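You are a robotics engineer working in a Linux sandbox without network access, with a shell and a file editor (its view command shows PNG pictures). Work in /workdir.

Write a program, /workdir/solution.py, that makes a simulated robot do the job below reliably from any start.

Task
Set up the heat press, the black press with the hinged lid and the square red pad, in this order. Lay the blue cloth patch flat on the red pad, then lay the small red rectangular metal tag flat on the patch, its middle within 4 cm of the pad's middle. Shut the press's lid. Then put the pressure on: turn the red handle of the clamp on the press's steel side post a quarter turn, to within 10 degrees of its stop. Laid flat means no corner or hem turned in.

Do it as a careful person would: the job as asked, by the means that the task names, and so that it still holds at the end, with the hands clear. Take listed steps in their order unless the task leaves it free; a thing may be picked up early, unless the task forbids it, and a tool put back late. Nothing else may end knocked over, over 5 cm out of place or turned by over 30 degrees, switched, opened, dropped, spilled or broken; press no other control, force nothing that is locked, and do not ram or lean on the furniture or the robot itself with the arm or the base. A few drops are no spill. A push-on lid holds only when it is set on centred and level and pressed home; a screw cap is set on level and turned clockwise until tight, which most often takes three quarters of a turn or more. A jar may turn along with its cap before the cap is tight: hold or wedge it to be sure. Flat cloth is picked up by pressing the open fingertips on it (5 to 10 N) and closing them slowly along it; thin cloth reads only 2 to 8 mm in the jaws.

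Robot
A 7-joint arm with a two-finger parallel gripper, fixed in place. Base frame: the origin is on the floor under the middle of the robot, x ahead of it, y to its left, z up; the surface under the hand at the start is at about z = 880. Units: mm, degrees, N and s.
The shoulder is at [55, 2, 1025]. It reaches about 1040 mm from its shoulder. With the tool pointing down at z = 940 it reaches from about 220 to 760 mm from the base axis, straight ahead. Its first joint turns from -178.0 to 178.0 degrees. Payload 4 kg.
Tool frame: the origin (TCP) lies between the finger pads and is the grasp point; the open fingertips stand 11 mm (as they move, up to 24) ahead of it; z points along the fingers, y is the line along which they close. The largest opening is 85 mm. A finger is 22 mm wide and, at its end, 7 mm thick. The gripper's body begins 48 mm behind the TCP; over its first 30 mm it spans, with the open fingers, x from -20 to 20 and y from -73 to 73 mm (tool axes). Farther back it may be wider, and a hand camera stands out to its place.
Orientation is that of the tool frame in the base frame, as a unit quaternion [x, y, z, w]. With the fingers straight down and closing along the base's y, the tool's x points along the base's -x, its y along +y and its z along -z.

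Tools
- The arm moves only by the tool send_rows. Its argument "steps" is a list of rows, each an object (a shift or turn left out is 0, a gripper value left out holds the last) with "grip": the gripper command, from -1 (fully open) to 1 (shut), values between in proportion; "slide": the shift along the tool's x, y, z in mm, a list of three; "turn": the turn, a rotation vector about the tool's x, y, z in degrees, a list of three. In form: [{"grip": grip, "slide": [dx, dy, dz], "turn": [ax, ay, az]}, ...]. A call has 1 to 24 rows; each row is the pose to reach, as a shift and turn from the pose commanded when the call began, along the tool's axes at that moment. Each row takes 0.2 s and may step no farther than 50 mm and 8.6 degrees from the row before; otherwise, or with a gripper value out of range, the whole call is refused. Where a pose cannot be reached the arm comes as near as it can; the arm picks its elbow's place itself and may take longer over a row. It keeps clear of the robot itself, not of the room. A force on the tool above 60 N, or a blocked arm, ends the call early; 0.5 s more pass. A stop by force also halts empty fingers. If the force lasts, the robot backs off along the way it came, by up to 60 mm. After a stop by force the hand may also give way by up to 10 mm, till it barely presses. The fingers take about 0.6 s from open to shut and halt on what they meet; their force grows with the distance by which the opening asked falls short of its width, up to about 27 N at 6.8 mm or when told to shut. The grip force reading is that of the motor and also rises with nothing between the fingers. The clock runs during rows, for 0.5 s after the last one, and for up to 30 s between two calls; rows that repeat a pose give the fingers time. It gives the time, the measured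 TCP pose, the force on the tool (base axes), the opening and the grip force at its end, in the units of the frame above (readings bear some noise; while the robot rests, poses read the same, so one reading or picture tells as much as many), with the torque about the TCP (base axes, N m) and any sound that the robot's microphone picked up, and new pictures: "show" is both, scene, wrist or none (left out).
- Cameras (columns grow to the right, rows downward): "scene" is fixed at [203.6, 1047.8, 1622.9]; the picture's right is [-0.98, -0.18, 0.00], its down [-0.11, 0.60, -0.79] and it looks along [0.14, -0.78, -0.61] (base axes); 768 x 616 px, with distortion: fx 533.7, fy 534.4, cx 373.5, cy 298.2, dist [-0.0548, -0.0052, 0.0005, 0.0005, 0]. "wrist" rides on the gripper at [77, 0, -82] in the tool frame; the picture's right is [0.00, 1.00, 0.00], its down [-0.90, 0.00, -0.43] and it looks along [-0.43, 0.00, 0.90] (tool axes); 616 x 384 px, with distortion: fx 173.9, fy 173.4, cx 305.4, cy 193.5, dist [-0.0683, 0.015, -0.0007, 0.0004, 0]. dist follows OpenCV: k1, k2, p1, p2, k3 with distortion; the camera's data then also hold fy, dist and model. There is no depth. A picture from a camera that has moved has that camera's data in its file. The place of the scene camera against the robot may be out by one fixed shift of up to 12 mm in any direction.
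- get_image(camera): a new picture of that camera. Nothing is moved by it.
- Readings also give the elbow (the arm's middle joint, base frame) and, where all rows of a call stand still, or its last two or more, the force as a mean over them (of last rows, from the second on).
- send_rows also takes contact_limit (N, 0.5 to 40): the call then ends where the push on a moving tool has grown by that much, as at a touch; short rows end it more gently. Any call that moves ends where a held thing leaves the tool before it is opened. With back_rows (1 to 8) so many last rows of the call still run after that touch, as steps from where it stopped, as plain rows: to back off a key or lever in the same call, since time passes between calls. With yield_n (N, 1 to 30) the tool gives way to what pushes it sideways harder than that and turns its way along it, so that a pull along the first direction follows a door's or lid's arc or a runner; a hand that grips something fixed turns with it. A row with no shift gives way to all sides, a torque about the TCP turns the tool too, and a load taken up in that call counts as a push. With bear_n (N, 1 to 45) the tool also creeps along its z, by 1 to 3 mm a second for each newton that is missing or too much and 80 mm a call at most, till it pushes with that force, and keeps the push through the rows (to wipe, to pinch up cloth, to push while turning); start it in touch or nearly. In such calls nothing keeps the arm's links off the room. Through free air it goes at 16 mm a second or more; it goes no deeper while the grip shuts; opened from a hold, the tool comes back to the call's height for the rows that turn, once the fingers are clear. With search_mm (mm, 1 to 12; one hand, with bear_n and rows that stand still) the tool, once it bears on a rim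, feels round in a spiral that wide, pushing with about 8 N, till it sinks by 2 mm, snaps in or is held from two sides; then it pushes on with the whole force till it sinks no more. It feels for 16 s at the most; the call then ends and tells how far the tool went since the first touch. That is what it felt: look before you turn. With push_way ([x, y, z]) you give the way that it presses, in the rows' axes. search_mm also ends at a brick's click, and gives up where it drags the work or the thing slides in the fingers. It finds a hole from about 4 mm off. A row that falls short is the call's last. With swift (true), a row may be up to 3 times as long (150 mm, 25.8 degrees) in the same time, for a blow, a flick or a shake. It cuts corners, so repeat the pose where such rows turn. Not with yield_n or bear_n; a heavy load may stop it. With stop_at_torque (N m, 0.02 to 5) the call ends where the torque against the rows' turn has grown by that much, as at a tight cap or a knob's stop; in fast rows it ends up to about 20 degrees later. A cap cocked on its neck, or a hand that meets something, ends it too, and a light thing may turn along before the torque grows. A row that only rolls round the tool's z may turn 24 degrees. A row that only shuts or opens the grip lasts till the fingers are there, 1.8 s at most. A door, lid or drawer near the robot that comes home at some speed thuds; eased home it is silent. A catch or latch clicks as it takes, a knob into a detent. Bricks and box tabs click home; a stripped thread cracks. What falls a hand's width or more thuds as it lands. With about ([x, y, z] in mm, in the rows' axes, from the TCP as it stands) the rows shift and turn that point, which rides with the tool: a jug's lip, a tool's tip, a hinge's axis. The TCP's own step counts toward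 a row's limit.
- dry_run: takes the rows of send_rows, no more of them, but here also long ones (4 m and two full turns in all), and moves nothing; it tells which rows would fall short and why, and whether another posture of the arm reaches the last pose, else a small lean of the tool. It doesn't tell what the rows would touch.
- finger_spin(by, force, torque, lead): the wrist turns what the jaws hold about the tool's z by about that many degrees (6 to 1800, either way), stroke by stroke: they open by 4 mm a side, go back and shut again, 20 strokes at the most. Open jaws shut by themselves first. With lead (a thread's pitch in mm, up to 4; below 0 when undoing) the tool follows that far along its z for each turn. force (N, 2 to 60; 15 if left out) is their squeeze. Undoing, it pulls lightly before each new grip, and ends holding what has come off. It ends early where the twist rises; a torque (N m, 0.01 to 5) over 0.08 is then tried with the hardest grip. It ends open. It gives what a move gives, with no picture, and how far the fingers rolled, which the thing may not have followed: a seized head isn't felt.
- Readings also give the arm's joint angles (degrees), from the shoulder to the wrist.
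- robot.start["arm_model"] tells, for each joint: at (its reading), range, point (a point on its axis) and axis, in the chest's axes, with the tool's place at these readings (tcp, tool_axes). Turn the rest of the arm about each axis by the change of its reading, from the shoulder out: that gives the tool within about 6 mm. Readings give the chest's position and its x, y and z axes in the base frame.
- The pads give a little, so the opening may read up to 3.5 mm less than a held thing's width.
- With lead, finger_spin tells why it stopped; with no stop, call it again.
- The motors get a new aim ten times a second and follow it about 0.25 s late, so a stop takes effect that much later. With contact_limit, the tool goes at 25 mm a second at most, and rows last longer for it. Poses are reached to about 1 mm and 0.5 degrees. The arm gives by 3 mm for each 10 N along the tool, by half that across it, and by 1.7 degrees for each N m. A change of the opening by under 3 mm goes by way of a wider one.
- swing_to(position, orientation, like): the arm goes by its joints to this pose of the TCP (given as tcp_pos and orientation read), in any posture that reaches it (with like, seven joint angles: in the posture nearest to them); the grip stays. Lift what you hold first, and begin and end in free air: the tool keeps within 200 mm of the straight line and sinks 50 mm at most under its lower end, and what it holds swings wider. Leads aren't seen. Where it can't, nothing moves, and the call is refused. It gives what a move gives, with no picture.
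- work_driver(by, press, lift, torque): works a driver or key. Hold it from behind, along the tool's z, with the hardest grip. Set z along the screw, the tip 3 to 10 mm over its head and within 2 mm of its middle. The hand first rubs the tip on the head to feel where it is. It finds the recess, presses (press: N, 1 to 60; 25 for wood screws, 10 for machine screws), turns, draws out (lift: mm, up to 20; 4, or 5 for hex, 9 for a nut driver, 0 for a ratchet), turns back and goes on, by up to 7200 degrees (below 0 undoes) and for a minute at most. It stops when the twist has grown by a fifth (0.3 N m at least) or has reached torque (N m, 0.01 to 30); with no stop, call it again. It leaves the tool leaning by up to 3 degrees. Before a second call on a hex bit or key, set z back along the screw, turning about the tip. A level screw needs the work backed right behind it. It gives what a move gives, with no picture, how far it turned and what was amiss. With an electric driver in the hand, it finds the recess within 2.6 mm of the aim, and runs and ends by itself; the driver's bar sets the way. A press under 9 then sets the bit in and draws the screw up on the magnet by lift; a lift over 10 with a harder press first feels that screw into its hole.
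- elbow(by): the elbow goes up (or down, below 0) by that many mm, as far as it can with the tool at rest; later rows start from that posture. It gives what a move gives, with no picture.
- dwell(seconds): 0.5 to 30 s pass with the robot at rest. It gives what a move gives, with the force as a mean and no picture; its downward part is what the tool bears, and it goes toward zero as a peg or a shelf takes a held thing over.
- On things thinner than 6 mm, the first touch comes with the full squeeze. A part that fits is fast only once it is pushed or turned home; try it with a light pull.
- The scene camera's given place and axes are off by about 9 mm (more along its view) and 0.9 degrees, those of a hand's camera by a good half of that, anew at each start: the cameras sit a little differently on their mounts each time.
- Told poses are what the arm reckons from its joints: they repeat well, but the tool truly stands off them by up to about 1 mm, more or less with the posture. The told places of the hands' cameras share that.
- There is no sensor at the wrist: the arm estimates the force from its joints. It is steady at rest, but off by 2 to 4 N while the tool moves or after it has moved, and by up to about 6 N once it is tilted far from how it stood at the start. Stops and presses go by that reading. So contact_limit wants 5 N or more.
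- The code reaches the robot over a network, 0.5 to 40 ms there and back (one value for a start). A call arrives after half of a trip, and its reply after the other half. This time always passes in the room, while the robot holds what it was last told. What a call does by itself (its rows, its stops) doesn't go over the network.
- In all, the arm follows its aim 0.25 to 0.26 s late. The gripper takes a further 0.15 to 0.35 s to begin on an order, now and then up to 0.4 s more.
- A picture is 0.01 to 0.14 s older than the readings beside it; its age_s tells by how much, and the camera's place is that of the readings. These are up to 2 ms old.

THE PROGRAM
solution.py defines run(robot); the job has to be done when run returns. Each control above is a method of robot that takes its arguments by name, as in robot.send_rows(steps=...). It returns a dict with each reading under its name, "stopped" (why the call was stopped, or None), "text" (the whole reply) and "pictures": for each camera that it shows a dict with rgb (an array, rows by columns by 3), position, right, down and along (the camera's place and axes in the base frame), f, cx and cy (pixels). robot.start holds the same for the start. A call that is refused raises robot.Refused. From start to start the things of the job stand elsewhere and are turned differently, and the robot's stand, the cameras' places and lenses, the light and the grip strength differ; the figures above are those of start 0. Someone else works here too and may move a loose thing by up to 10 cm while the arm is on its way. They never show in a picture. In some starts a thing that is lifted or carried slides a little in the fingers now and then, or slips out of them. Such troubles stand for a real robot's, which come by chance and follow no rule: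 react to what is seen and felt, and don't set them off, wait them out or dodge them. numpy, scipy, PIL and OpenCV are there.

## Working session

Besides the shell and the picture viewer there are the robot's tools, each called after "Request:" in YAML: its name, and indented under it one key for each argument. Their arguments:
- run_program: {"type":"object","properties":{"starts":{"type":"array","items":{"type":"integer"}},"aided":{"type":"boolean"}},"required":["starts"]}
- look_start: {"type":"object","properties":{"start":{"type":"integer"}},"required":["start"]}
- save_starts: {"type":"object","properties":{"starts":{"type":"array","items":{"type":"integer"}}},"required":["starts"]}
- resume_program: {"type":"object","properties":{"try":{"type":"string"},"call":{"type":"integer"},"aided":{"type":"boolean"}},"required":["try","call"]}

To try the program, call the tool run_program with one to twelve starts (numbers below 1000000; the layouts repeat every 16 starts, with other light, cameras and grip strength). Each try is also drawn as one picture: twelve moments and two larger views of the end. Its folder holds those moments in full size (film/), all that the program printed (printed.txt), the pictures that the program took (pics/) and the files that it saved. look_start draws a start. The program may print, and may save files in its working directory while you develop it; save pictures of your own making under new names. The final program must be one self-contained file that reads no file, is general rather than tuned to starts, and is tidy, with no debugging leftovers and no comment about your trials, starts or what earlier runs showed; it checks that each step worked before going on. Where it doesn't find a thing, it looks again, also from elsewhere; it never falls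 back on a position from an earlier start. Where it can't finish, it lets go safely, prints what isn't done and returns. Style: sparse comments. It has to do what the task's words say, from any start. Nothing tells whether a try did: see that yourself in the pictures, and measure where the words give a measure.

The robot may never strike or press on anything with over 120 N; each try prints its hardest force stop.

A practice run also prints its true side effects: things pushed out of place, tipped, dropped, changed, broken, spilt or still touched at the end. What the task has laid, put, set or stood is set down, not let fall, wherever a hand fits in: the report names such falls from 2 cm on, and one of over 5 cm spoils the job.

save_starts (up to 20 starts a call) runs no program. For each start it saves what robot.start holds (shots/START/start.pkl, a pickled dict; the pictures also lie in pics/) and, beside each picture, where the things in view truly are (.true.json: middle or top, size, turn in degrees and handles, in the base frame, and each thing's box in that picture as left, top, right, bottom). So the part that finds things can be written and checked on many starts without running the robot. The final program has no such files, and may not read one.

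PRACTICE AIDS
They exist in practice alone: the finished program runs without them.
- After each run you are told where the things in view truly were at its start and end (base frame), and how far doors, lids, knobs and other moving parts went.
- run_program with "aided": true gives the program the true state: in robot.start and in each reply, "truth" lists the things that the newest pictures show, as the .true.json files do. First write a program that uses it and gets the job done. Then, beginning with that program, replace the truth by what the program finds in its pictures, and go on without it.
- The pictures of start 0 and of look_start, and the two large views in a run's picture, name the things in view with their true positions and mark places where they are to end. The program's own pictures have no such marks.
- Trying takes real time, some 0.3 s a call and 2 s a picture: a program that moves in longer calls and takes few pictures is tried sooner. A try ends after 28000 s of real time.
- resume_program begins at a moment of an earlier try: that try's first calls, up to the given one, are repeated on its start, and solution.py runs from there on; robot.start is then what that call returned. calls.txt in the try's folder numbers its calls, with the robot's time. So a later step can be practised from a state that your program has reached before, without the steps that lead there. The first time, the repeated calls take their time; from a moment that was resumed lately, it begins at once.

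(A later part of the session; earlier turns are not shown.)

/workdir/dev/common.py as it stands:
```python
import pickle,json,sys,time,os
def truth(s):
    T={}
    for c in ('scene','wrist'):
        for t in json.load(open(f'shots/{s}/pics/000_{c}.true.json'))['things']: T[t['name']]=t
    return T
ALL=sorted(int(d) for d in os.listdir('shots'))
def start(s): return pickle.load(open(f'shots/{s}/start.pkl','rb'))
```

```bash
cd /workdir && wc -l src/*.py && cat src/a_head.py src/b_vision.py
```

```text
   97 src/a_head.py
  269 src/b_vision.py
  168 src/c_motion.py
  386 src/d_job.py
   51 src/z_dev.py
  971 total
"""Sets up the heat press: patch on the pad, tag on the patch, lid shut, clamp on.

Plans are made in the press frame: origin in the middle of the pad's top, u towards the hinge,
v to the left, z up. A hand pose is [u, v, z, heading, lean_u, lean_v]: the heading is the side
on which the hand's camera stands out, the lean how far the fingers point off the vertical.
"""
from collections import namedtuple
from itertools import chain, product

import cv2
import numpy as np
from scipy import ndimage
from scipy.optimize import least_squares
from scipy.spatial.transform import Rotation

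UP = np.array([0.0, 0.0, 1.0])

# The press and the tag (mm, degrees).
PAD_HALF, PAD_THICK, BENCH = 100.0, 8.0, -72.0
HINGE, LID_OPEN = np.array([143.0, 0.0, 23.0]), 70.0
BAR, BAR_THICK = np.array([-287.8, 0.0, 4.5]), 16.0
POST, GRIP_RADIUS, GRIP_THICK = np.array([-55.0, -116.0, 63.0]), 75.0, 18.0
BODY_BOXES = [((-120, -113, BENCH), (165, 113, -10)), ((-100, -100, -10), (100, 100, 0)),
              ((110, -80, -10), (160, 80, 40)), ((-67, -128, -10), (-43, -104, 103))]
LID_BOXES = [((-248, -104, -22), (-15, 104, 25)), ((-298, -64, -6), (-248, 64, 15))]
CLAMP_BOXES = [((-50, -8, -21), (0, 8, 9)), ((-10, -102, -10), (10, 0, 10))]
TAG_LENGTH, TAG_WIDTH, TAG_THICK = 60.0, 30.0, 2.0

# The arm, and the hand as spheres (x, y, z, radius) in the tool frame.
UPPER_ARM, FOREARM, WRIST, JAWS = 420.8, 314.4, 310.0, 85.0
HAND = np.array([(0, 0, -70, 38), (0, 0, -105, 42), (0, 0, -145, 42), (0, 0, -185, 42),
                 (0, 0, -225, 42), (0, 0, -265, 44), (0, 0, -WRIST, 54), (-38, 0, -112, 26),
                 (55, 0, -105, 20), (86, 0, -106, 26), (56, 24, -160, 28), (56, -24, -160, 28)], float)
CLEAR_ROWS = 0.56


class Unfinished(Exception):
    """A step could not be done."""


def turn(axis, degrees):
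    return Rotation.from_euler(axis, degrees, degrees=True).as_matrix()


def way(degrees):
    return np.array([np.cos(np.radians(degrees)), np.sin(np.radians(degrees))])


def bearing(vector):
    vector = np.asarray(vector)
    return np.degrees(np.arctan2(vector[..., 1], vector[..., 0]))


def wrap(degrees, period=360.0):
    return (degrees + period / 2) % period - period / 2


def length(vectors):
    return np.linalg.norm(vectors, axis=-1)


def pose(point, heading, lean=(0.0, 0.0)):
    return np.array([*point, heading, *lean], float)


def shifted(start, offset):
    return start + np.array([*offset, 0.0, 0.0, 0.0])


def tool_axes(poses):
    lean = np.stack([poses[..., 5], -poses[..., 4], 0 * poses[..., 4]], -1)
    heading = poses[..., 3, None] * UP
    rotation = Rotation.from_rotvec(lean, degrees=True) * Rotation.from_rotvec(heading, degrees=True)
    return rotation.as_matrix() * [1, -1, -1]


def tip_length(opening):
    return np.interp(opening, [30, 45, 60, 70, 85], [23.5, 22, 19, 16, 11])


def grid(middle, half, z, step):
    """Points of a level square; the first index runs along u, the second along v."""
    ticks = np.arange(-half, half + step / 2, step)
    return np.stack(np.meshgrid(middle[0] + ticks, middle[1] + ticks, [z], indexing='ij'), -1)[:, :, 0]


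class Frame:
    def __init__(self, origin, yaw):
        self.origin, self.yaw, self.axes = np.array(origin, float), yaw, turn('z', yaw)

    def to_base(self, points):
        return np.asarray(points) @ self.axes.T + self.origin

    def from_base(self, points):
        return (np.asarray(points) - self.origin) @ self.axes


# Seeing

class View:
    """A picture with its camera. `mount` corrects the camera's place and turn, in its own axes."""

    def __init__(self, picture, on_hand, mount=np.zeros(6)):
        self.rgb = cv2.GaussianBlur(np.asarray(picture['rgb'], np.float32), (0, 0), 0.6)
        self.on_hand, self.mount = on_hand, mount
        self.told_place = np.array(picture['position'], float)
        self.told_axes = np.array([picture['right'], picture['down'], picture['along']], float)
        self.focal = np.array([picture['f'], picture.get('fy', picture['f'])])
        self.centre = np.array([picture['cx'], picture['cy']])
        self.dist = np.array(picture.get('dist', np.zeros(5)), float)

    def camera(self, mount=None):
        mount = self.mount if mount is None else mount
        axes = Rotation.from_rotvec(mount[3:], degrees=True).as_matrix() @ self.told_axes
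        return self.told_place + mount[:3] @ self.told_axes, axes

    def slopes(self, points):
        place, axes = self.camera()
        local = (points - place) @ axes.T
        return local[..., :2] / np.maximum(local[..., 2:], 1e-3)

    def sample(self, points):
        """Colours at a 2-D array of base-frame points, and which of them lie in the clear picture."""
        slopes = self.slopes(points)
        height, width = self.rgb.shape[:2]
        seen = length(slopes) < 1.25 * length(self.centre / self.focal)
        x, y = np.moveaxis(slopes * seen[..., None], -1, 0)
        k1, k2, p1, p2, k3 = self.dist
        r = x * x + y * y
        scale = 1 + r * (k1 + r * (k2 + r * k3))
        column = self.focal[0] * (x * scale + 2 * p1 * x * y + p2 * (r + 2 * x * x)) + self.centre[0]
        row = self.focal[1] * (y * scale + p1 * (r + 2 * y * y) + 2 * p2 * x * y) + self.centre[1]
        seen &= (column > 1) & (column < width - 2) & (row > 1) & (row < height - 2)
        rgb = cv2.remap(self.rgb, column.astype(np.float32), row.astype(np.float32), cv2.INTER_LINEAR)
        rgb *= seen[..., None]
        if self.on_hand:
            seen &= (row < CLEAR_ROWS * height) | is_coloured(rgb)
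        return rgb, seen


def redness(rgb):
    return rgb[..., 0] - 2 * rgb[..., 1] + rgb[..., 2]


def warmth(rgb):
    return rgb[..., 0] - rgb[..., 2]


def is_red(rgb):
    return redness(rgb) > 44


def is_blue(rgb):
    return (warmth(rgb) < -35) & (redness(rgb) > -25) & (rgb[..., 2] > 85)


def is_wood(rgb):
    return (warmth(rgb) > 27) & (rgb[..., 0] > 100) & (np.abs(redness(rgb) - 10) < 30)


def is_coloured(rgb):
    return is_red(rgb) | is_blue(rgb) | is_wood(rgb)


def clamp_grip(angle, radius=GRIP_RADIUS):
    return POST + np.multiply.outer(radius, [*way(-90 - angle), 0.0])


def clamp_shows(views, frame, angle, slack):
    """The best share of the clamp's handle that shows red at that angle, give or take `slack` mm."""
    line = clamp_grip(angle, np.linspace(56, 92, 10))
    points = frame.to_base(grid((0, 0), slack, 0, 3.0).reshape(-1, 1, 3) + line)
    return [is_red(view.sample(points)[0]).mean(1).max() for view in views]


def spot_press(views, pad_z):
    """A rough press frame from the red square and the red handle beside it, or None."""
    step, points = 6.0, grid((0, 0), 1002, pad_z, 6.0)
    offsets = grid((0, 0), 180, 0, step)
    red = [np.float32(is_red(view.sample(points)[0])) for view in views]
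    best = (0.0, None, None)
    for yaw in range(0, 90, 3):
        size = np.abs(offsets @ turn('z', yaw)).max(-1)
        inside, ring = size < PAD_HALF, (size > PAD_HALF + 8) & (size < PAD_HALF + 28)
        kernel = np.float32(inside / inside.sum() - ring / ring.sum())
        fits = np.array([cv2.filter2D(mask, -1, kernel) for mask in red]).clip(0)
        score = np.sqrt((fits ** 2).sum(0)) * (length(points[..., :2]) < 950)
        at = np.unravel_index(score.argmax(), score.shape)
        best = max(best, (score[at], points[at], yaw), key=lambda entry: entry[0])
    score, middle, yaw = best
    print('coarse score', round(score, 2))  #D
    if score < 0.6:
        return None
    frames = [Frame(middle, wrap(yaw + quarter)) for quarter in (0, 90, 180, 270)]
    print([(round(f.yaw), np.round(clamp_shows(views, f, 0, 24), 1).tolist()) for f in frames])  #D
    return max(frames, key=lambda frame: max(clamp_shows(views, frame, 0, 24))
               + 2 * np.cos(np.radians(frame.yaw - bearing(middle))))


def pad_edges(view, frame, span):
    """Camera slopes of points on the pad's outline, with their outward normals and heights."""
    across = np.arange(-span, span + 0.1, 0.5)
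    along = np.linspace(-1, 1, 15) * (PAD_HALF - 6 - span / 2)
    eye = frame.from_base(view.camera()[0])
    found = []
    for side in (0, 90, 180, 270):
        normal, tangent = np.array([*way(side), 0]), np.array([*way(side + 90), 0])
        z = -PAD_THICK if eye @ normal > PAD_HALF else 0.0
        points = frame.to_base(along[:, None, None] * tangent + (PAD_HALF + across)[:, None] * normal + z * UP)
        rgb, seen = view.sample(points)
        for line, colours, valid in zip(points, rgb, seen):
            level = redness(colours)
            if not is_red(colours[:4]).all():
                continue
            off = np.flatnonzero(level < 0.4 * level[:4].mean())
            if len(off) and 4 < off[0] < len(across) - 5 and valid[:off[0] + 5].all():
                half = level[max(off[0] - 8, 0)] / 2
                edge = np.flatnonzero(level[:off[0] + 5] > half)[-1]
                found.append((*view.slopes(line[edge:edge + 2].mean(0)), *normal[:2], z))
    return np.array(found).reshape(-1, 5)


def fit_press(views, frame):
    """Fits the press frame and the hand camera's mount to the pad's outline. None if it fits badly."""
    guess = np.array([*frame.origin, frame.yaw, *views[0].mount])
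    fit = guess.copy()

    def misfit(values, edges):
        trial, errors = Frame(values[:3], values[3]), []
        for view, edge in zip(views, edges):
            place, axes = view.camera(values[4:])
            eye = trial.from_base(place)
            rays = np.column_stack([edge[:, :2], np.ones(len(edge))]) @ axes @ trial.axes
            hits = eye + rays * ((edge[:, 4] - eye[2]) / rays[:, 2])[:, None]
            errors.append((hits[:, :2] * edge[:, 2:4]).sum(1) - PAD_HALF)
        return np.concatenate(errors)

    def cost(values, edges, scale):
        errors = misfit(values, edges) / scale
        prior = np.array([(values[2] - guess[2]) / 2, *values[4:7] / 4, *values[7:] / 0.4])
        return np.concatenate([np.sign(errors) * np.sqrt(np.log1p(errors ** 2)), prior])

    for span, scale in ((40, 5.0), (18, 2.0), (9, 1.0)):
        edges = [pad_edges(view, frame, span) for view in views]
        if sum(map(len, edges)) < 60:
            return None
        fit = least_squares(cost, fit, args=(edges, scale)).x
        frame = Frame(fit[:3], fit[3])
        for view in views:
            view.mount = fit[4:]
        print('fit', fit.round(2), [len(e) for e in edges], np.percentile(np.abs(misfit(fit, edges)), [50, 75, 90]).round(2))  #D
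    return frame if np.median(np.abs(misfit(fit, edges))) < 1.2 else None


Patch = namedtuple('Patch', 'middle yaw outline area diagonals z')
Tag = namedtuple('Tag', 'middle yaw z')


def outlines(mask, points):
    """The outlines (in mm) of a mask's blobs."""
    mask = cv2.morphologyEx(np.uint8(mask), cv2.MORPH_OPEN, np.ones((3, 3)))
    contours, _ = cv2.findContours(mask, cv2.RETR_EXTERNAL, cv2.CHAIN_APPROX_NONE)
    return [np.float32(points[c[:, 0, 1], c[:, 0, 0], :2]) for c in contours if len(c) > 20]


def middle_of(outline):
    moments = cv2.moments(outline)
    return np.array([moments['m10'], moments['m01']]) / max(moments['m00'], 1e-6)


def corners_of(outline):
    """The largest four-cornered figure within an outline."""
    corners = cv2.boxPoints(cv2.minAreaRect(outline))
    for index in range(12):
        side = corners[(index + 1) % 4] - corners[(index - 1) % 4]
        outward = np.array([side[1], -side[0]])
        outward *= np.sign(outward @ (corners[index % 4] - corners.mean(0)))
        corners[index % 4] = outline[np.argmax(outline @ outward)]
    return corners


def over_press(points, margin=0.0):
    low, high = np.array(BODY_BOXES[0])[:, :2]
    return ((points[..., :2] > low - margin) & (points[..., :2] < high + margin)).all(-1)


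def see_patch(view, frame, middle, half, z, step=0.5):
    """The largest blue blob of a cloth's size that lies at height z, or None."""
    points = grid(middle, half, z + 2.5, step)
    rgb, _ = view.sample(frame.to_base(points))
    blue = is_blue(rgb)
    if blue.any():
        cloth = np.median(rgb[blue], axis=0)
        rim = ndimage.binary_dilation(blue, iterations=int(6 / step) + 1)
        around = np.median(rgb[rim & ~blue], axis=0)
        blue = rim & (warmth(rgb) < (warmth(cloth) + max(warmth(around), 0)) / 2)
    blobs = [blob for blob in outlines(blue, points) if 1200 < cv2.contourArea(blob) < 16000]
    if not blobs:
        return None
    outline = max(blobs, key=cv2.contourArea)
    corners = corners_of(outline)
    return Patch(middle_of(outline), cv2.minAreaRect(outline)[2], outline, cv2.contourArea(outline),
                 np.sort(length(corners[:2] - corners[2:])), z)


def spot_tags(view, frame):
    """The middles of red blobs on the bench that might be the tag, the likeliest first."""
    points, found = grid((0, 0), 800, BENCH + TAG_THICK, 2.0), []
    rgb, _ = view.sample(frame.to_base(points))
    for outline in outlines(is_red(rgb), points):
        middle, size, _ = cv2.minAreaRect(outline)
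        error = np.abs(np.sort(size) - (TAG_WIDTH, TAG_LENGTH)).max()
        if error < 16 and is_wood(rgb[length(points[..., :2] - middle) < 45]).mean() > 0.3:
            found.append((error, middle))
    return [np.array(middle) for _, middle in sorted(found)]


def tag_fit(rgb, step):
    """How well a tag along the first axis fits at each point: red inside, with an edge all along each side."""
    ends, flanks, strip = np.round(np.array([TAG_LENGTH, TAG_WIDTH, 5]) / 2 / step).astype(int)
    fit = np.float32(ndimage.uniform_filter(np.float32(is_red(rgb)), (2 * ends - 3, 2 * flanks - 3)) > 0.93)
    smooth = cv2.blur(rgb, (2 * strip - 1, 2 * strip - 1))
    for axis, offset, width in ((0, ends, flanks), (1, flanks, ends)):
        contrast = length(np.roll(smooth, strip, axis) - np.roll(smooth, -strip, axis))
        strength, share = (ndimage.uniform_filter1d(np.float32(values), int(1.6 * width) | 1, axis=1 - axis)
                           for values in (np.sqrt(contrast), contrast > 15))
        side = strength * (share > 0.85)
        fit *= np.roll(side, offset, axis) * np.roll(side, -offset, axis)
    return np.sqrt(fit)


def see_tag(view, frame, middle, reach, z):
    """The tag, if it lies at height z within reach of a point, else None."""
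    yaw = 0.0
    for reach, step, turns in ((reach, 1.25, range(0, 180, 5)), (4, 0.5, range(-4, 5))):
        offsets, fits = grid((0, 0), reach + 36, 0, step), []
        for angle in yaw + np.array(turns):
            points = offsets @ turn('z', angle).T + (*middle, z + TAG_THICK)
            fit = tag_fit(view.sample(frame.to_base(points))[0], step) * (np.abs(offsets) <= reach).all(-1)
            at = np.unravel_index(fit.argmax(), fit.shape)
            fits.append((fit[at], angle, points[at][:2]))
        score, yaw, middle = max(fits, key=lambda entry: entry[0])
        print('  tagfit', round(score), yaw, middle.round(1))  #D
        if score < 24:
            return None
    return Tag(middle, yaw, z)


def still_there(view, frame, tag):
    points = grid((0, 0), 1, 0, 0.2) * (25, 10, 0) @ turn('z', tag.yaw).T + (*tag.middle, tag.z + TAG_THICK)
    return is_red(view.sample(frame.to_base(points))[0]).mean() > 0.6


def see_clamp(view, frame):
    """How far the clamp's handle is turned, from a picture taken above it, or None."""
    angles = np.arange(-25.0, 116.0)
    points = np.array([clamp_grip(angle, np.linspace(58, 92, 12)) for angle in angles])
    red = is_red(view.sample(frame.to_base(points))[0]).mean(1) > 0.8
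    return np.median(angles[red]) if 6 < red.sum() < 25 else None


def pad_shows(view, frame):
    rgb, _ = view.sample(frame.to_base(grid((0, 0), PAD_HALF - 15, 0, 4.0)))
    return (is_red(rgb) | is_blue(rgb)).mean() > 0.08
```

```bash
cd /workdir && cat src/c_motion.py
```

```text
# Moving

def box_distance(points, boxes):
    low, high = np.moveaxis(np.array(boxes, float), 1, 0)
    beyond = np.maximum(low - points[..., None, :], points[..., None, :] - high)
    return (length(beyond.clip(0)) + beyond.max(-1).clip(None, 0)).min(-1)


class Room:
    """What the arm keeps clear of. Beside the press, ground not seen to be bare counts as a tall machine."""
    STEP, TALL = 6.0, BENCH + 370

    def __init__(self, shoulder):
        self.shoulder, self.lid, self.clamp = shoulder, LID_OPEN, 0.0
        self.ground = grid((0, 0), 900, BENCH, self.STEP)
        self.bare = (self.ground[..., 0] < -110) | over_press(self.ground, 45)
        self.to_machines = ndimage.distance_transform_edt(self.bare) * self.STEP

    def learn(self, view, frame):
        rgb, _ = view.sample(frame.to_base(self.ground))
        wood = is_wood(rgb)
        near = length(self.ground[..., :2] - frame.from_base(view.camera()[0])[:2]) < 450
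        if (wood & near).any():
            wood &= warmth(rgb) > 0.55 * np.median(warmth(rgb)[wood & near])
        self.bare |= ndimage.binary_opening((wood | is_red(rgb) | is_blue(rgb)) & near, iterations=2)
        machines = ndimage.binary_opening(~self.bare, iterations=2)
        self.to_machines = ndimage.distance_transform_edt(~machines) * self.STEP

    def arm_shape(self, poses):
        """Tool axes, wrist and (raised) elbow, and how far the poses are within the arm's limits."""
        axes = tool_axes(poses)
        wrist = poses[:, :3] - WRIST * axes[:, :, 2]
        reach = length(wrist - self.shoulder)[:, None]
        out = (wrist - self.shoulder) / reach
        up = UP - out * out[:, 2:]
        along = np.minimum((UPPER_ARM ** 2 - FOREARM ** 2 + reach ** 2) / (2 * reach), UPPER_ARM)
        elbow = self.shoulder + out * along + up / length(up)[:, None] * np.sqrt(UPPER_ARM ** 2 - along ** 2)
        forearm = np.einsum('ni,nij->nj', wrist - elbow, axes)
        bend = np.degrees(np.arctan2(length(forearm[:, :2]), forearm[:, 2]))
        spare = np.min([724 - reach[:, 0], reach[:, 0] - 280, 4 * (112 - bend), 4 * (bend - 12),
                        4 * (160 - np.abs(bearing(forearm)))], axis=0)
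        return axes, wrist, elbow, spare

    def gaps(self, poses, opening, load=()):
        """For each pose the least gap between arm and room, and the room left within the arm's limits."""
        axes, wrist, elbow, spare = self.arm_shape(poses)
        half = opening / 2
        jaws = [(0, side * y, z, radius) for side in (-1, 1)
                for y, z, radius in ((half + 2, 8, 12), (half + 8, -18, 15), (half / 2 + 30, -50, 22))]
        spheres = np.vstack([HAND, jaws, *load])
        points = poses[:, None, :3] + np.einsum('nij,sj->nsi', axes, spheres[:, :3])
        forearm = wrist[:, None] + (elbow - wrist)[:, None] * np.linspace(0.15, 1, 7)[:, None]
        points, radii = np.hstack([points, forearm]), np.append(spheres[:, 3], [48] * 7)
        cells = np.round((points[..., :2] - self.ground[0, 0, :2]) / self.STEP).astype(int)
        cells = cells.clip(0, len(self.ground) - 1)
        machines = np.hypot(self.to_machines[cells[..., 0], cells[..., 1]], (points[..., 2] - self.TALL).clip(0))
        low = np.minimum(box_distance(points, BODY_BOXES), points[..., 2] - BENCH)
        low[:, :len(spheres)] += np.where(spheres[:, 2] > -30, 14, 0)
        distance = np.min([machines, low, box_distance((points - HINGE) @ turn('y', self.lid), LID_BOXES),
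                           box_distance((points - POST) @ turn('z', -self.clamp), CLAMP_BOXES)], axis=0)
        return (distance - radii).min(1), spare

    def risk(self, poses, opening, load=()):
        gap, spare = self.gaps(np.atleast_2d(poses), opening, load)
        return ((36 - gap).clip(0) / 12) ** 2 + (-gap).clip(0) + (spare < 0) * (60 - spare)


class Arm:
    def __init__(self, robot, frame):
        self.robot, self.frame, self.reading = robot, frame, robot.start
        self.shoulder = np.array(robot.start['chest position']) + np.array(
            robot.start['arm_model']['point'][1]) @ np.array(robot.start['chest axes'])
        self.room, self.load = None, ()

    @property
    def opening(self):
        return self.reading['opening']

    @property
    def axes(self):
        return self.frame.axes.T @ Rotation.from_quat(self.reading['orientation']).as_matrix()

    @property
    def pose(self):
        axes = self.axes
        lean = way(bearing(axes[:, 2])) * np.degrees(np.arccos(np.clip(-axes[2, 2], -1, 1)))
        upright = Rotation.from_rotvec([-lean[1], lean[0], 0], degrees=True).apply(axes[:, 0])
        return self.unwound(pose(self.frame.from_base(self.reading['tcp_pos']), bearing(upright), lean))

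    def unwound(self, goal):
        """The same pose with its heading counted so that the camera never swings past the robot's side."""
        outward = bearing(goal[:3] - WRIST * tool_axes(goal)[:, 2] - self.frame.from_base(self.shoulder))
        return pose(goal[:3], outward + wrap(goal[3] - outward), goal[4:])

    @staticmethod
    def grip(opening):
        return {} if opening is None else {'grip': float(np.clip(1 - 2 * opening / JAWS, -1, 1))}

    def send(self, poses, opening=None, contact_limit=None):
        """Runs one row for each pose. Tells whether the arm went through without a stop."""
        options = {'contact_limit': contact_limit} if contact_limit else {}
        for first in range(0, len(poses), 24):
            here, axes = self.pose[:3], self.axes
            rows = [{'slide': ((goal[:3] - here) @ axes).tolist(),
                     'turn': Rotation.from_matrix(axes.T @ tool_axes(goal)).as_rotvec(degrees=True).tolist(),
                     **self.grip(opening)} for goal in poses[first:first + 24]]
            self.reading = self.robot.send_rows(steps=rows, **options)
            if self.reading['stopped']:
                return False
        return True

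    def jaws(self, *openings, **options):
        self.reading = self.robot.send_rows(steps=[self.grip(opening) for opening in openings], **options)

    @staticmethod
    def between(stations, step):
        poses = [stations[0]]
        for start, goal in zip(stations, stations[1:]):
            change = goal - start
            count = int(np.ceil(max(length(change[:3]) / step, (abs(change[3]) + length(change[4:])) / 7.5) - 0.01))
            poses += [start + change * (index + 1) / count for index in range(count)]
        return np.array(poses[1:] or [stations[-1]])

    def line(self, *goals, step=25.0, contact_limit=None):
        return self.send(self.between([self.pose, *map(self.unwound, goals)], step), contact_limit=contact_limit)

    def route(self, start, goal, opening):
        """Stations of the safest short way, over the top or round the front of the press."""
        def price(stations):
            poses = self.between(stations, 25)
            return 0.25 * len(poses) + self.room.risk(poses, opening, self.load).sum()

        top, routes = max(start[2], goal[2]), [[start, goal]]
        for height, front in product((top, top + 45, top + 110), (np.inf, -130, -190, -250)):
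            raised = [pose((*end[:2], height), end[3], end[4:]) for end in (start, goal)]
            ahead = [pose((min(end[0], front), *end[1:3]), end[3], end[4:]) for end in raised]
            routes += [[start, *ahead, goal], [start, raised[0], *ahead, raised[1], goal]]
        return min(routes, key=price)

    def travel(self, goal, opening=None, step=36.0):
        """Goes to a pose round the obstacles, feeling its way where the room is tight."""
        width = max(self.opening, opening or 0)
        poses = self.between(self.route(self.pose, self.unwound(goal), width), step)
        tight = self.room.gaps(poses, width, self.load)[0] < 10
        print('travel', goal.round(), len(poses), 'gap,spare', [round(x.min()) for x in self.room.gaps(poses, width, self.load)])  #D
        cuts = np.flatnonzero(np.diff(tight)) + 1
        for part, careful in zip(np.split(poses, cuts), np.split(tight, cuts)):
            if not self.send(part, opening, 14 if careful[0] else None):
                return False
        return length(self.pose[:3] - goal[:3]) < 15

    def touch_down(self, goal, force=5.0):
        """Sinks to a pose that lies a little inside a surface. Tells whether something was felt."""
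        return not self.line(goal, step=2.0, contact_limit=force)

    def rise(self, height):
        return self.line(shifted(self.pose, height * UP), step=15)

    def swing(self, goal):
        """Takes the posture with the elbow up, which leaves the wrist free to turn either way."""
        place = self.frame.to_base(goal[:3])
        outward = float(bearing(place - self.shoulder))
        self.reading = self.robot.swing_to(
            position=place.tolist(),
            orientation=Rotation.from_matrix(self.frame.axes @ tool_axes(goal)).as_quat().tolist(),
            like=[outward, 0, 0, 90, 0, 90, float(wrap(goal[3] + self.frame.yaw - outward))])
```

```bash
cd /workdir && cat src/d_job.py
```

```text
# The job

Grasp = namedtuple('Grasp', 'pose opening span lean offset')

HOME = pose((-200, -55, 200), 90)
SURVEY = [pose((-135, -55, 150), 90, (10, 0)), pose((-135, 0, 115), 0, (28, 0)), pose((-135, 55, 150), -90, (10, 0))]
OVER_PAD = pose((-50, -52, 80), 90, (15, 0))
OVER_LID = pose((-150, -52, 140), 90, (15, 0))
PINCH, HEM = 30.0, 7.0


def tip_at(point, heading, lean, tip):
    """The pose that puts a point of the hand (tool frame) at a point of the room."""
    goal = pose(point, heading, lean)
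    return shifted(goal, -tool_axes(goal) @ tip)


def backed(goal, distance):
    return shifted(goal, -distance * tool_axes(goal)[:, 2])


def lid_pose(angle):
    return backed(pose(HINGE + turn('y', angle) @ BAR, 90, (20 + 25 * angle / LID_OPEN, 0)), 3)


def clamp_pose(angle):
    return pose(clamp_grip(angle) + 6 * UP, 90 - angle)


class Job:
    def __init__(self, robot):
        self.robot, self.mount = robot, np.zeros(6)
        self.arm = Arm(robot, Frame((0, 0, robot.start['tcp_pos'][2] - 249 - BENCH), 0.0))
        self.views = [View(picture, name == 'wrist') for name, picture in robot.start['pictures'].items()]
        self.flat_patch, self.tag_spot, self.missed = None, None, []

    @property
    def frame(self):
        return self.arm.frame

    @property
    def room(self):
        return self.arm.room

    def look(self, camera='wrist'):
        picture = self.robot.get_image(camera=camera)['pictures'][camera]
        view = View(picture, True, self.mount) if camera == 'wrist' else View(picture, False)
        if view.on_hand and self.room:
            self.room.learn(view, self.frame)
        self.views.append(view)
        return view

    def go(self, goal, opening=None):
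        """Travels with an empty hand; after a touch it backs off and tries once more."""
        for _ in range(2):
            if self.arm.travel(goal, opening):
                return
            self.arm.line(backed(self.arm.pose, 30), step=10, contact_limit=20)
        raise Unfinished('the way was blocked')

    def look_from(self, goal, opening=None):
        self.go(goal, opening)
        return self.look()

    def look_at(self, point, z, height=150.0):
        """A picture from above a point, from the safest pose near at hand that has it in view."""
        here, choices = self.arm.pose, []
        for heading, back, aside, lean in product(range(0, 360, 30), (35, 85), (0, 50, 100), (0, 15, 30)):
            place = point - back * way(heading) - (aside, 0)
            outward = way(bearing(place - self.room.shoulder[:2]))
            goal = self.arm.unwound(pose((*place, z + height), heading, lean * outward))
            u, v, depth = (np.append(point, z) - goal[:3]) @ tool_axes(goal) - (77, 0, -82)
            if -0.42 < u / depth < 0.15:
                choices.append((goal, abs(goal[3] - here[3]) / 60 + abs(v) / 40 + lean / 30))
        goals, prices = map(np.array, zip(*choices))
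        return self.look_from(goals[np.argmin(prices + self.room.risk(goals, self.arm.opening))])

    def sweep(self):
        """Pictures of the bench on both sides of the press."""
        yield self.look('scene')
        for v in (120, 260, 400, -60, -200, -340):
            goal = pose((-210, v, 170), 90 * np.sign(v), (0, 20 * v / 400))
            if self.room.risk(goal, self.arm.opening)[0] < 10:
                yield self.look_from(goal)

    def find_press(self):
        arm, pad_z = self.arm, self.frame.origin[2]
        frame, start = spot_press(self.views, pad_z), arm.pose
        for side in (40, -40):
            if frame is None:
                place = 310 * way(bearing(start[:2]) + side)
                arm.line(pose((*place, start[2] + 80), start[3] + side), contact_limit=15)
                frame = spot_press([self.look(), self.look('scene')], pad_z)
        if frame is None:
            raise Unfinished('the press was not found')
        arm.frame = frame
        start = arm.pose
        if start[0] > -160:
            arm.line(pose((HOME[0], start[1], HOME[2]), start[3], start[4:]))
        arm.swing(HOME)
        for shift in (0, -25, 25):
            arm.frame = spot_press([self.look()], pad_z) or arm.frame
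            arm.room = Room(self.frame.from_base(arm.shoulder))
            views = [self.look_from(shifted(goal, (-abs(shift), shift, 0))) for goal in SURVEY[::-1]]
            frame = fit_press(views, self.frame)
            if frame and max(clamp_shows(views, frame, 0, 6)) > 0.7:
                break
        else:
            raise Unfinished('the press could not be measured')
        arm.frame, self.mount = frame, views[0].mount
        arm.room = Room(frame.from_base(arm.shoulder))
        for view in self.views:
            if view.on_hand:
                view.mount = self.mount
                arm.room.learn(view, frame)
        check_frame(self)  #D

    # The patch

    def patch_on_bench(self):
        """Finds the patch on the bench and takes a close look at it."""
        for view in chain(self.views[::-1][:6], self.sweep()):
            rough = see_patch(view, self.frame, (0, 0), 700, BENCH, 2.0)
            for _ in range(2):
                if rough is not None:
                    patch = see_patch(self.look_at(rough.middle, BENCH, 110), self.frame, rough.middle, 190, BENCH)
                    if patch is not None and length(patch.middle - rough.middle) < 30:
                        return patch
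                    rough = patch
        raise Unfinished('the blue patch was not found')

    def lies_flat(self, patch):
        print('  patch', patch.middle.round(1), patch.area, patch.diagonals, 'ref', self.flat_patch.area, self.flat_patch.diagonals)  #D
        return (patch.area > 0.95 * self.flat_patch.area and (patch.diagonals > self.flat_patch.diagonals - 6).all()
                and length(patch.middle) < 38 and np.abs(patch.outline).max() < PAD_HALF - 2)

    def pinch_pose(self, patch):
        """Fingertips on the cloth just inside an edge, closing square to it."""
        choices = []
        for inward in patch.yaw + np.arange(0, 360, 90):
            offsets = patch.outline - patch.middle
            depth = -(offsets[np.abs(offsets @ way(inward + 90)) < 11] @ way(inward)).min()
            place = patch.middle - (depth - HEM - PINCH / 2) * way(inward)
            goal = self.arm.unwound(pose((*place, patch.z + 3 + tip_length(PINCH)), inward + 90))
            price = self.room.risk([goal, shifted(goal, 40 * UP)], PINCH).sum() + abs(wrap(inward)) / 15
            choices.append((price, goal))
        return min(choices, key=lambda choice: choice[0])[1]

    def pick_patch(self, patch):
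        arm, goal = self.arm, self.pinch_pose(patch)
        view = self.look_from(shifted(goal, 75 * UP), PINCH)
        again = see_patch(view, self.frame, patch.middle, 150, patch.z)
        if again is None or length(again.middle - patch.middle) > 6:
            return False
        arm.line(shifted(goal, 8 * UP))
        if not arm.touch_down(shifted(goal, -12 * UP), 6):
            return False
        print('  touch', (arm.pose - goal).round(1))  #D
        arm.jaws(PINCH, PINCH, *np.linspace(PINCH, 0, 10), 0, 0, bear_n=7)
        here = arm.pose
        top = pose((*(here[:2] + 25 * way(here[3] - 90)), here[2] + 90), here[3])
        arm.line(top, step=15)
        return arm.opening > 1.2

    def lay_patch(self, patch):
        """Hangs the patch over the pad and draws it backwards while sinking, so that it unrolls."""
        arm = self.arm
        path = [tip_at((u, 0, z), 90, (lean, 0), (0, 0, 24)) for u, z, lean in
                ((-18, 100, 25), (24, 65, 30), (6, 40, 20), (-19, 19, 4))]
        if self.pick_patch(patch):
            arm.load = [(0, 0, 45, 30), (0, 0, 65, 30)]
            laid = arm.travel(path[0], step=26) and arm.line(path[1]) and arm.line(*path[2:], step=5)
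            if not laid and arm.opening > 1.2:
                self.lower_load()
        self.let_go(70)

    # The tag

    def tag_on_bench(self):
        """Finds the tag on the bench and takes a close look at it."""
        for view in chain(self.views[-1:], self.sweep()):
            for rough in spot_tags(view, self.frame)[:3]:
                if length(rough - self.room.shoulder[:2]) < 950 and not self.hides(view, rough):
                    close = self.look_at(rough, BENCH)
                    tag = see_tag(close, self.frame, rough, 130, BENCH)
                    if tag is not None:
                        self.tag_spot = tag.middle
                        return tag, close
        raise Unfinished('the red tag was not found')

    def hides(self, view, point):
        """Whether the press, whose pad, switch and handle are red too, is in the line of sight."""
        eye, point = self.frame.from_base(view.camera()[0]), np.append(point, BENCH)
        ray = point + np.linspace(0, 1, 200)[:, None] * (eye - point)
        return (box_distance(ray, BODY_BOXES).min() < 2
                or box_distance(ray - POST, CLAMP_BOXES).min() < (5 if view.on_hand else 30))

    def setting_pose(self, grasp, spot):
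        """The cheapest pose that sets the held tag down level at a spot, and its price."""
        goals = np.array([self.arm.unwound(tip_at(spot, heading, grasp.lean * way(heading), grasp.offset))
                          for heading in range(0, 360, 15)])
        prices = np.abs(goals[:, 3] - grasp.pose[3]) / 90
        for height in (15, 45):
            prices += self.room.risk(shifted(goals, height * UP), grasp.opening)
        return goals[prices.argmin()], prices.min()

    def plan_grasp(self, tag, view, spot):
        """The hand leans about its closing line, so that a corner of each finger reaches down beside the tag."""
        points = grid(tag.middle, 80, tag.z, 1.0)
        rgb, seen = view.sample(self.frame.to_base(points))
        offsets = points[..., :2] - tag.middle
        on_tag = (np.abs(offsets @ turn('z', tag.yaw)[:2, :2]) < (TAG_LENGTH / 2 + 3, TAG_WIDTH / 2 + 3)).all(-1)
        clutter = ndimage.binary_opening(seen & ~is_wood(rgb) & ~on_tag, iterations=2) & (tag.z == BENCH)
        choices = []
        for quarter, lean, side, gap in product(range(4), (14, 19, 24, 29, 35), (1, -1), (7, 4)):
            heading, span = tag.yaw + 90 * quarter, (TAG_WIDTH, TAG_LENGTH)[quarter % 2]
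            for shift in (0,) if quarter % 2 else (0, -10, 10):
                corner = np.array([-8 * side, 0, tip_length(span)])
                place = np.append(tag.middle + shift * way(heading), tag.z + 1)
                goal = self.arm.unwound(tip_at(place, heading, lean * side * way(heading), corner))
                along, across = (offsets @ way(heading) - shift) * side, np.abs(offsets @ way(heading + 90))
                under = (along > -9) & (along < 21) & (across > span / 2) & (across < span / 2 + gap + 11)
                repeats = sum(length(goal[:3] - old[:3]) < 6 and abs(goal[3] - old[3]) < 20 for old in self.missed)
                price = (self.room.risk([shifted(goal, 12 * UP), backed(goal, 85)], span + 2 * gap).sum() + 8 * repeats
                         + (clutter & under).sum() / 6 + (lean / 14) ** 2 + quarter % 2 + abs(shift) / 8 + 4 / gap)
                offset = (np.append(tag.middle, tag.z + 1) - goal[:3]) @ tool_axes(goal)
                choices.append((price, Grasp(goal, span + 2 * gap, span, lean * side, offset)))
        choices = sorted(choices, key=lambda choice: choice[0])[:24]
        price, grasp = min(choices, key=lambda choice: choice[0] + self.setting_pose(choice[1], spot)[1])
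        print('  grasp', round(price, 1), round(self.setting_pose(grasp, spot)[1], 1), grasp.pose.round(), grasp.lean, grasp.opening, self.room.gaps(grasp.pose[None], grasp.opening))  #D
        if self.room.gaps(grasp.pose[None], grasp.opening)[1][0] < -15:
            raise Unfinished('the red tag is out of reach')
        return grasp

    def reach_tag(self, tag, view, spot):
        """Brings the open fingers just over the tag, following it if it is moved. None if it is lost."""
        arm = self.arm
        for _ in range(4):
            grasp = self.plan_grasp(tag, view, spot)
            view = self.look_from(backed(grasp.pose, 85), grasp.opening)
            planned, tag = tag, see_tag(view, self.frame, tag.middle, 115, tag.z)
            if tag is None:
                return None
            check_tag(self, tag)  #D
            turned = wrap(tag.yaw - planned.yaw, 180)
            if length(tag.middle - planned.middle) < 6 and abs(turned) < 6:
                heading = grasp.pose[3] + turned
                goal = tip_at((*tag.middle, tag.z + 1), heading, grasp.lean * way(heading), grasp.offset)
                path = [backed(shifted(goal, 9 * UP), distance) for distance in (45, 15, 0)]
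                tight = self.room.gaps(np.array(path), grasp.opening)[0].min() < 10
                if not arm.line(*path[1:], step=15, contact_limit=12 if tight else None):
                    self.missed.append(goal)
                    return None
                return grasp._replace(pose=goal) if still_there(self.look(), self.frame, tag) else None
        return None

    def pick_tag(self, tag, view, spot):
        arm, grasp = self.arm, self.reach_tag(tag, view, spot)
        if grasp is None:
            return None
        if arm.touch_down(shifted(grasp.pose, -12 * UP)):
            print('  touch', (arm.pose - grasp.pose).round(1))  #D
            if grasp.span == TAG_WIDTH and tag.z == BENCH:
                arm.rise(-1.5)
            arm.jaws(grasp.span + 2, grasp.span - 5, grasp.span - 12)
            if self.holds(grasp.span) and arm.rise(22) and self.holds(grasp.span):
                return grasp
        self.missed.append(grasp.pose)
        return None

    def holds(self, width):
        return abs(self.arm.opening - width + 1) < 4

    def move_tag(self, tag, view, spot):
        """Picks the tag up and sets it down at a spot. Tells whether it left its place."""
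        arm, grasp = self.arm, self.pick_tag(tag, view, spot)
        if grasp is not None:
            goal = self.setting_pose(grasp, spot)[0]
            arm.load = [(*(grasp.offset - (0, 0, 12)), 26)]
            if arm.travel(shifted(goal, 26 * UP), step=24) and arm.line(shifted(goal, 9 * UP), step=10):
                arm.touch_down(shifted(goal, -10 * UP))
                print('  touch', (arm.pose - goal).round(1))  #D
            elif self.holds(grasp.span):
                self.lower_load()
        self.let_go(min(max(arm.opening + 12, 42), 74))
        return grasp is not None

    def fetch_tag(self, spot):
        for _ in range(6):
            if self.move_tag(*self.tag_on_bench(), spot):
                return
            self.arm.line(backed(self.arm.pose, 40), contact_limit=15)
            self.look()
        raise Unfinished('the red tag could not be picked up')

    @staticmethod
    def lies_on(tag, patch):
        hull = cv2.convexHull(patch.outline)
        corners = cv2.boxPoints((tuple(tag.middle), (TAG_LENGTH, TAG_WIDTH), float(tag.yaw)))
        return length(tag.middle) < 33 and all(cv2.pointPolygonTest(hull, tuple(c), True) > -3 for c in corners)

    def load_pad(self):
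        """Looks at the pad and mends whatever is amiss, until patch and tag lie right."""
        self.flat_patch, spot = self.patch_on_bench(), None
        self.lay_patch(self.flat_patch)
        for _ in range(16):
            view = self.look_from(OVER_PAD)
            patch, tag = see_patch(view, self.frame, (0, 0), 105, 0.0), see_tag(view, self.frame, (0, 0), 110, 2.0)
            flat = patch is not None and self.lies_flat(patch)
            if tag is None and flat:
                spot = np.append(patch.middle * max(0, 1 - 6 / length(patch.middle)), 4)
                self.fetch_tag(spot)
            elif tag is None:
                self.lay_patch(patch or self.patch_on_bench())
            elif patch is not None and not self.lies_on(tag, patch):
                self.move_tag(tag, view, spot)
            elif flat:
                return
            else:
                self.move_tag(tag, view, np.append(self.tag_spot, BENCH + 1))
        raise Unfinished('they would not lie right')

    # The lid and the clamp

    def shut_lid(self):
        arm, room = self.arm, self.room
        for _ in range(3):
            self.go(backed(lid_pose(room.lid), 80), 42)
            if arm.line(lid_pose(room.lid), step=10, contact_limit=15):
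                arm.jaws(0, 0)
            if self.holds(BAR_THICK):
                swing = np.arange(room.lid - 2, 7, -2)
                ease = np.arange(min(room.lid, 7), -1.6, -0.4)
                if arm.send([lid_pose(angle) for angle in swing]):
                    arm.send([lid_pose(angle) for angle in ease], contact_limit=9)
                bar = backed(arm.pose, -3)[:3] - HINGE
                room.lid = np.degrees(np.arctan2(bar[2], -bar[0]) - np.arctan2(BAR[2], -BAR[0]))
                print('  lid', room.lid)  #D
            self.let_go(36)
            if room.lid < 3 and not pad_shows(self.look_from(OVER_LID), self.frame):
                return
        raise Unfinished('the lid would not shut')

    def turn_clamp(self):
        arm, room = self.arm, self.room
        for attempt in range(5):
            view = self.look_from(shifted(clamp_pose(room.clamp), (80 + 25 * (attempt % 2)) * UP), 45)
            angle = see_clamp(view, self.frame)
            print('  clamp', angle)  #D
            if angle is None:
                continue
            room.clamp = angle
            if angle > 85:
                return
            if arm.line(shifted(clamp_pose(angle), 55 * UP)) and arm.line(clamp_pose(angle), step=10, contact_limit=15):
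                arm.jaws(0, 0)
            if self.holds(GRIP_THICK):
                arm.send([clamp_pose(step) for step in np.linspace(angle, 91, int((91 - angle) / 4) + 2)[1:]])
                room.clamp = 90 - arm.pose[3]
            self.let_go(45)
        raise Unfinished('the handle would not turn to its stop')

    def lower_load(self):
        here = self.arm.pose
        self.arm.line(shifted(here, (BENCH - here[2]) * UP), step=4, contact_limit=6)

    def let_go(self, opening):
        self.arm.load = ()
        self.arm.jaws(opening, opening, opening)
        self.arm.line(backed(self.arm.pose, 45), step=15)


def run(robot):
    job = Job(robot)
    steps = [('find the press', job.find_press), ('lay the patch and the tag', job.load_pad),
             ('shut the lid', job.shut_lid), ('turn the clamp', job.turn_clamp)]
    for index, (_, step) in enumerate(steps):
        try:
            step()
        except (Unfinished, robot.Refused) as reason:
            if job.arm.load:
                job.lower_load()
            job.let_go(max(job.arm.opening, 45))
            print(f'Not done: {"; ".join(name for name, _ in steps[index:])} ({reason}).')
            return
    print('The press is set up.')
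```

```bash
cd /workdir && cat src/z_dev.py dev/build.py dev/lg.sh dev/orth.py; ls runs
```

```text
# ---- dev hooks
import builtins as _b, traceback as _tb, time as _time
_log = open('log.txt', 'w')
_T = {}
_F = [None]
def print(*a):
    _b.print(*a, file=_log); _log.flush()
    if a and str(a[0]).startswith(('Not done', 'The press', 'SUM', 'Traceback')): _b.print(*a)
np.set_printoptions(precision=1, suppress=True, linewidth=200)
def _truth(r):
    for t in r.get('truth', []) or []: _T[t['name']] = t
def _state():
    out = []
    if 'heat press pad' not in _T: return ''
    p = _T['heat press pad']; f = Frame(p['top'], p['yaw'] + 90)
    t = _T.get('red aluminium tag'); c = _T.get('blue cloth patch')
    if c: out.append(f"C{f.from_base(c['centre']).astype(int).tolist()}{c['lies_open']}")
    if t: out.append(f"T{f.from_base(t['centre']).astype(int).tolist()}y{t['yaw']-f.yaw:.0f}t{t['tilt']}")
    for k, n in (('L', 'heat press lid'), ('K', 'heat press clamp lever')):
        if n in _T: out.append(f"{k}{_T[n]['now']}")
    return ' '.join(out).replace(', ', ',')
class _Proxy:
    def __init__(s, r): s._r = r; s.n = 0; s.start = r.start; s.Refused = r.Refused; s.prev = ''; _truth(r.start)
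    def __getattr__(s, name):
        fn = getattr(s._r, name)
        def call(**kw):
            r = fn(**kw); s.n += 1; _truth(r); st = _state(); ch = st if st != s.prev else ''; s.prev = st
            if name == 'get_image': print(f"[{s.n}] pic {kw['camera']}", ch); return r
            extra = [l[:110] for l in r['text'].split('\n') if not l.startswith(('joints allow', 'stopped', 'mean force', 't:', 'tcp_pos', 'orientation', 'wrist_force', 'moment', 'opening', 'grip_force', 'joint angles', 'elbow', 'chest', 'truth'))]
            o = {k: v for k, v in kw.items() if k in ('contact_limit', 'bear_n')}
            print(f"[{s.n}] {name[:5]}{len(kw.get('steps', []))} {o or ''} t={r['t']:.0f} p={np.round(r['tcp_pos']).astype(int)} F={np.round(r['wrist_force']).astype(int)} o={r['opening']} q={np.round(r['joint angles']).astype(int)} {str(r['stopped'] or '')[:50]} {extra or ''} {ch}")
            return r
        return call
def check_frame(job):
    if 'heat press pad' in _T:
        p = _T['heat press pad']; print('SUM frame err', (job.frame.origin - p['top']).round(1), round(wrap(job.frame.yaw - p['yaw'] - 90), 2), 'mount', job.mount.round(1))
def check_tag(job, tag):
    if 'red aluminium tag' in _T:
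        t = _T['red aluminium tag']; print('SUM tag err', (job.frame.to_base([*tag.middle, tag.z + 1]) - t['centre']).round(1), round(wrap(tag.yaw + job.frame.yaw - t['yaw'], 180), 1))
_run = run
_Job = Job
class Job(_Job):
    def __init__(s, r): _F[0] = s; super().__init__(r)
def run(robot):
    t = _time.process_time()
    try: _run(_Proxy(robot))
    except Exception: print(_tb.format_exc())
    print('SUM end', _state(), 'cpu', round(_time.process_time() - t))
    if _F[0].room: cv2.imwrite('room.png', np.uint8(_F[0].room.to_machines.clip(0, 60) * 3 + 70 * _F[0].room.bare)[::-1, ::-1])
import sys,re
parts=[open(f'/workdir/src/{n}.py').read() for n in ('a_head','b_vision','c_motion','d_job')]
s=''.join(parts)
if sys.argv[1]=='final': s=''.join(l for l in s.splitlines(True) if not l.rstrip().endswith('#D'))
else:
    s+=open('/workdir/src/z_dev.py').read()
    for extra in sys.argv[2:]: s+=open(extra).read()
compile(s,'solution.py','exec'); open('/workdir/solution.py','w').write(s); print(len(s.splitlines()),'lines')
#!/bin/bash
# lg.sh run from-pattern n
sed -n "/$2/,\$p" /workdir/runs/$1/log.txt | grep -v '^  tagfit' | sed 's/q=\[[^]]*\]//; s/  */ /g; s/ L70.0 K0.0//; s/stopped in row \([0-9]*\): the force on the tool.\{0,12\}/STOP\1/; s/contact_limit/cl/' | cut -c1-170 | head -${3:-60}
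# orth.py run ox oy yaw  cu cv half z  scale cols files...
exec(open('dev/common.py').read()+open('src/a_head.py').read()+''.join(l for l in open('src/b_vision.py') if '#D' not in l))
sys.path.insert(0,'dev'); from vis import load
ox,oy,yaw,cu,cv,half,z,sc,cols=map(float,sys.argv[1:10]); ims=[]
for p in sys.argv[10:]:
    v=View(load(p),'wrist' in p); rgb,seen=v.sample(Frame((ox,oy,952),yaw).to_base(grid((cu,cv),half,z,1/sc))); im=rgb[::-1,::-1,::-1].astype(np.uint8).copy()
    cv2.putText(im,p.split('/')[-1][:5],(3,14),0,.5,(0,255,0)); ims.append(im)
cols=int(cols); ims+=[0*ims[0]]*(-len(ims)%cols)
cv2.imwrite('pics/a.png',np.vstack([np.hstack(ims[i:i+cols]) for i in range(0,len(ims),cols)]))
002_start14
003_start14
004_start14
005_start3
005_start4
005_start6
005_start8
006_start0
006_start12
006_start15
007_start12
008_start12
011_start2
011_start5
012_start2
012_start5
012_start6
013_start0
013_start13
013_start14
013_start15
013_start2
013_start8
```

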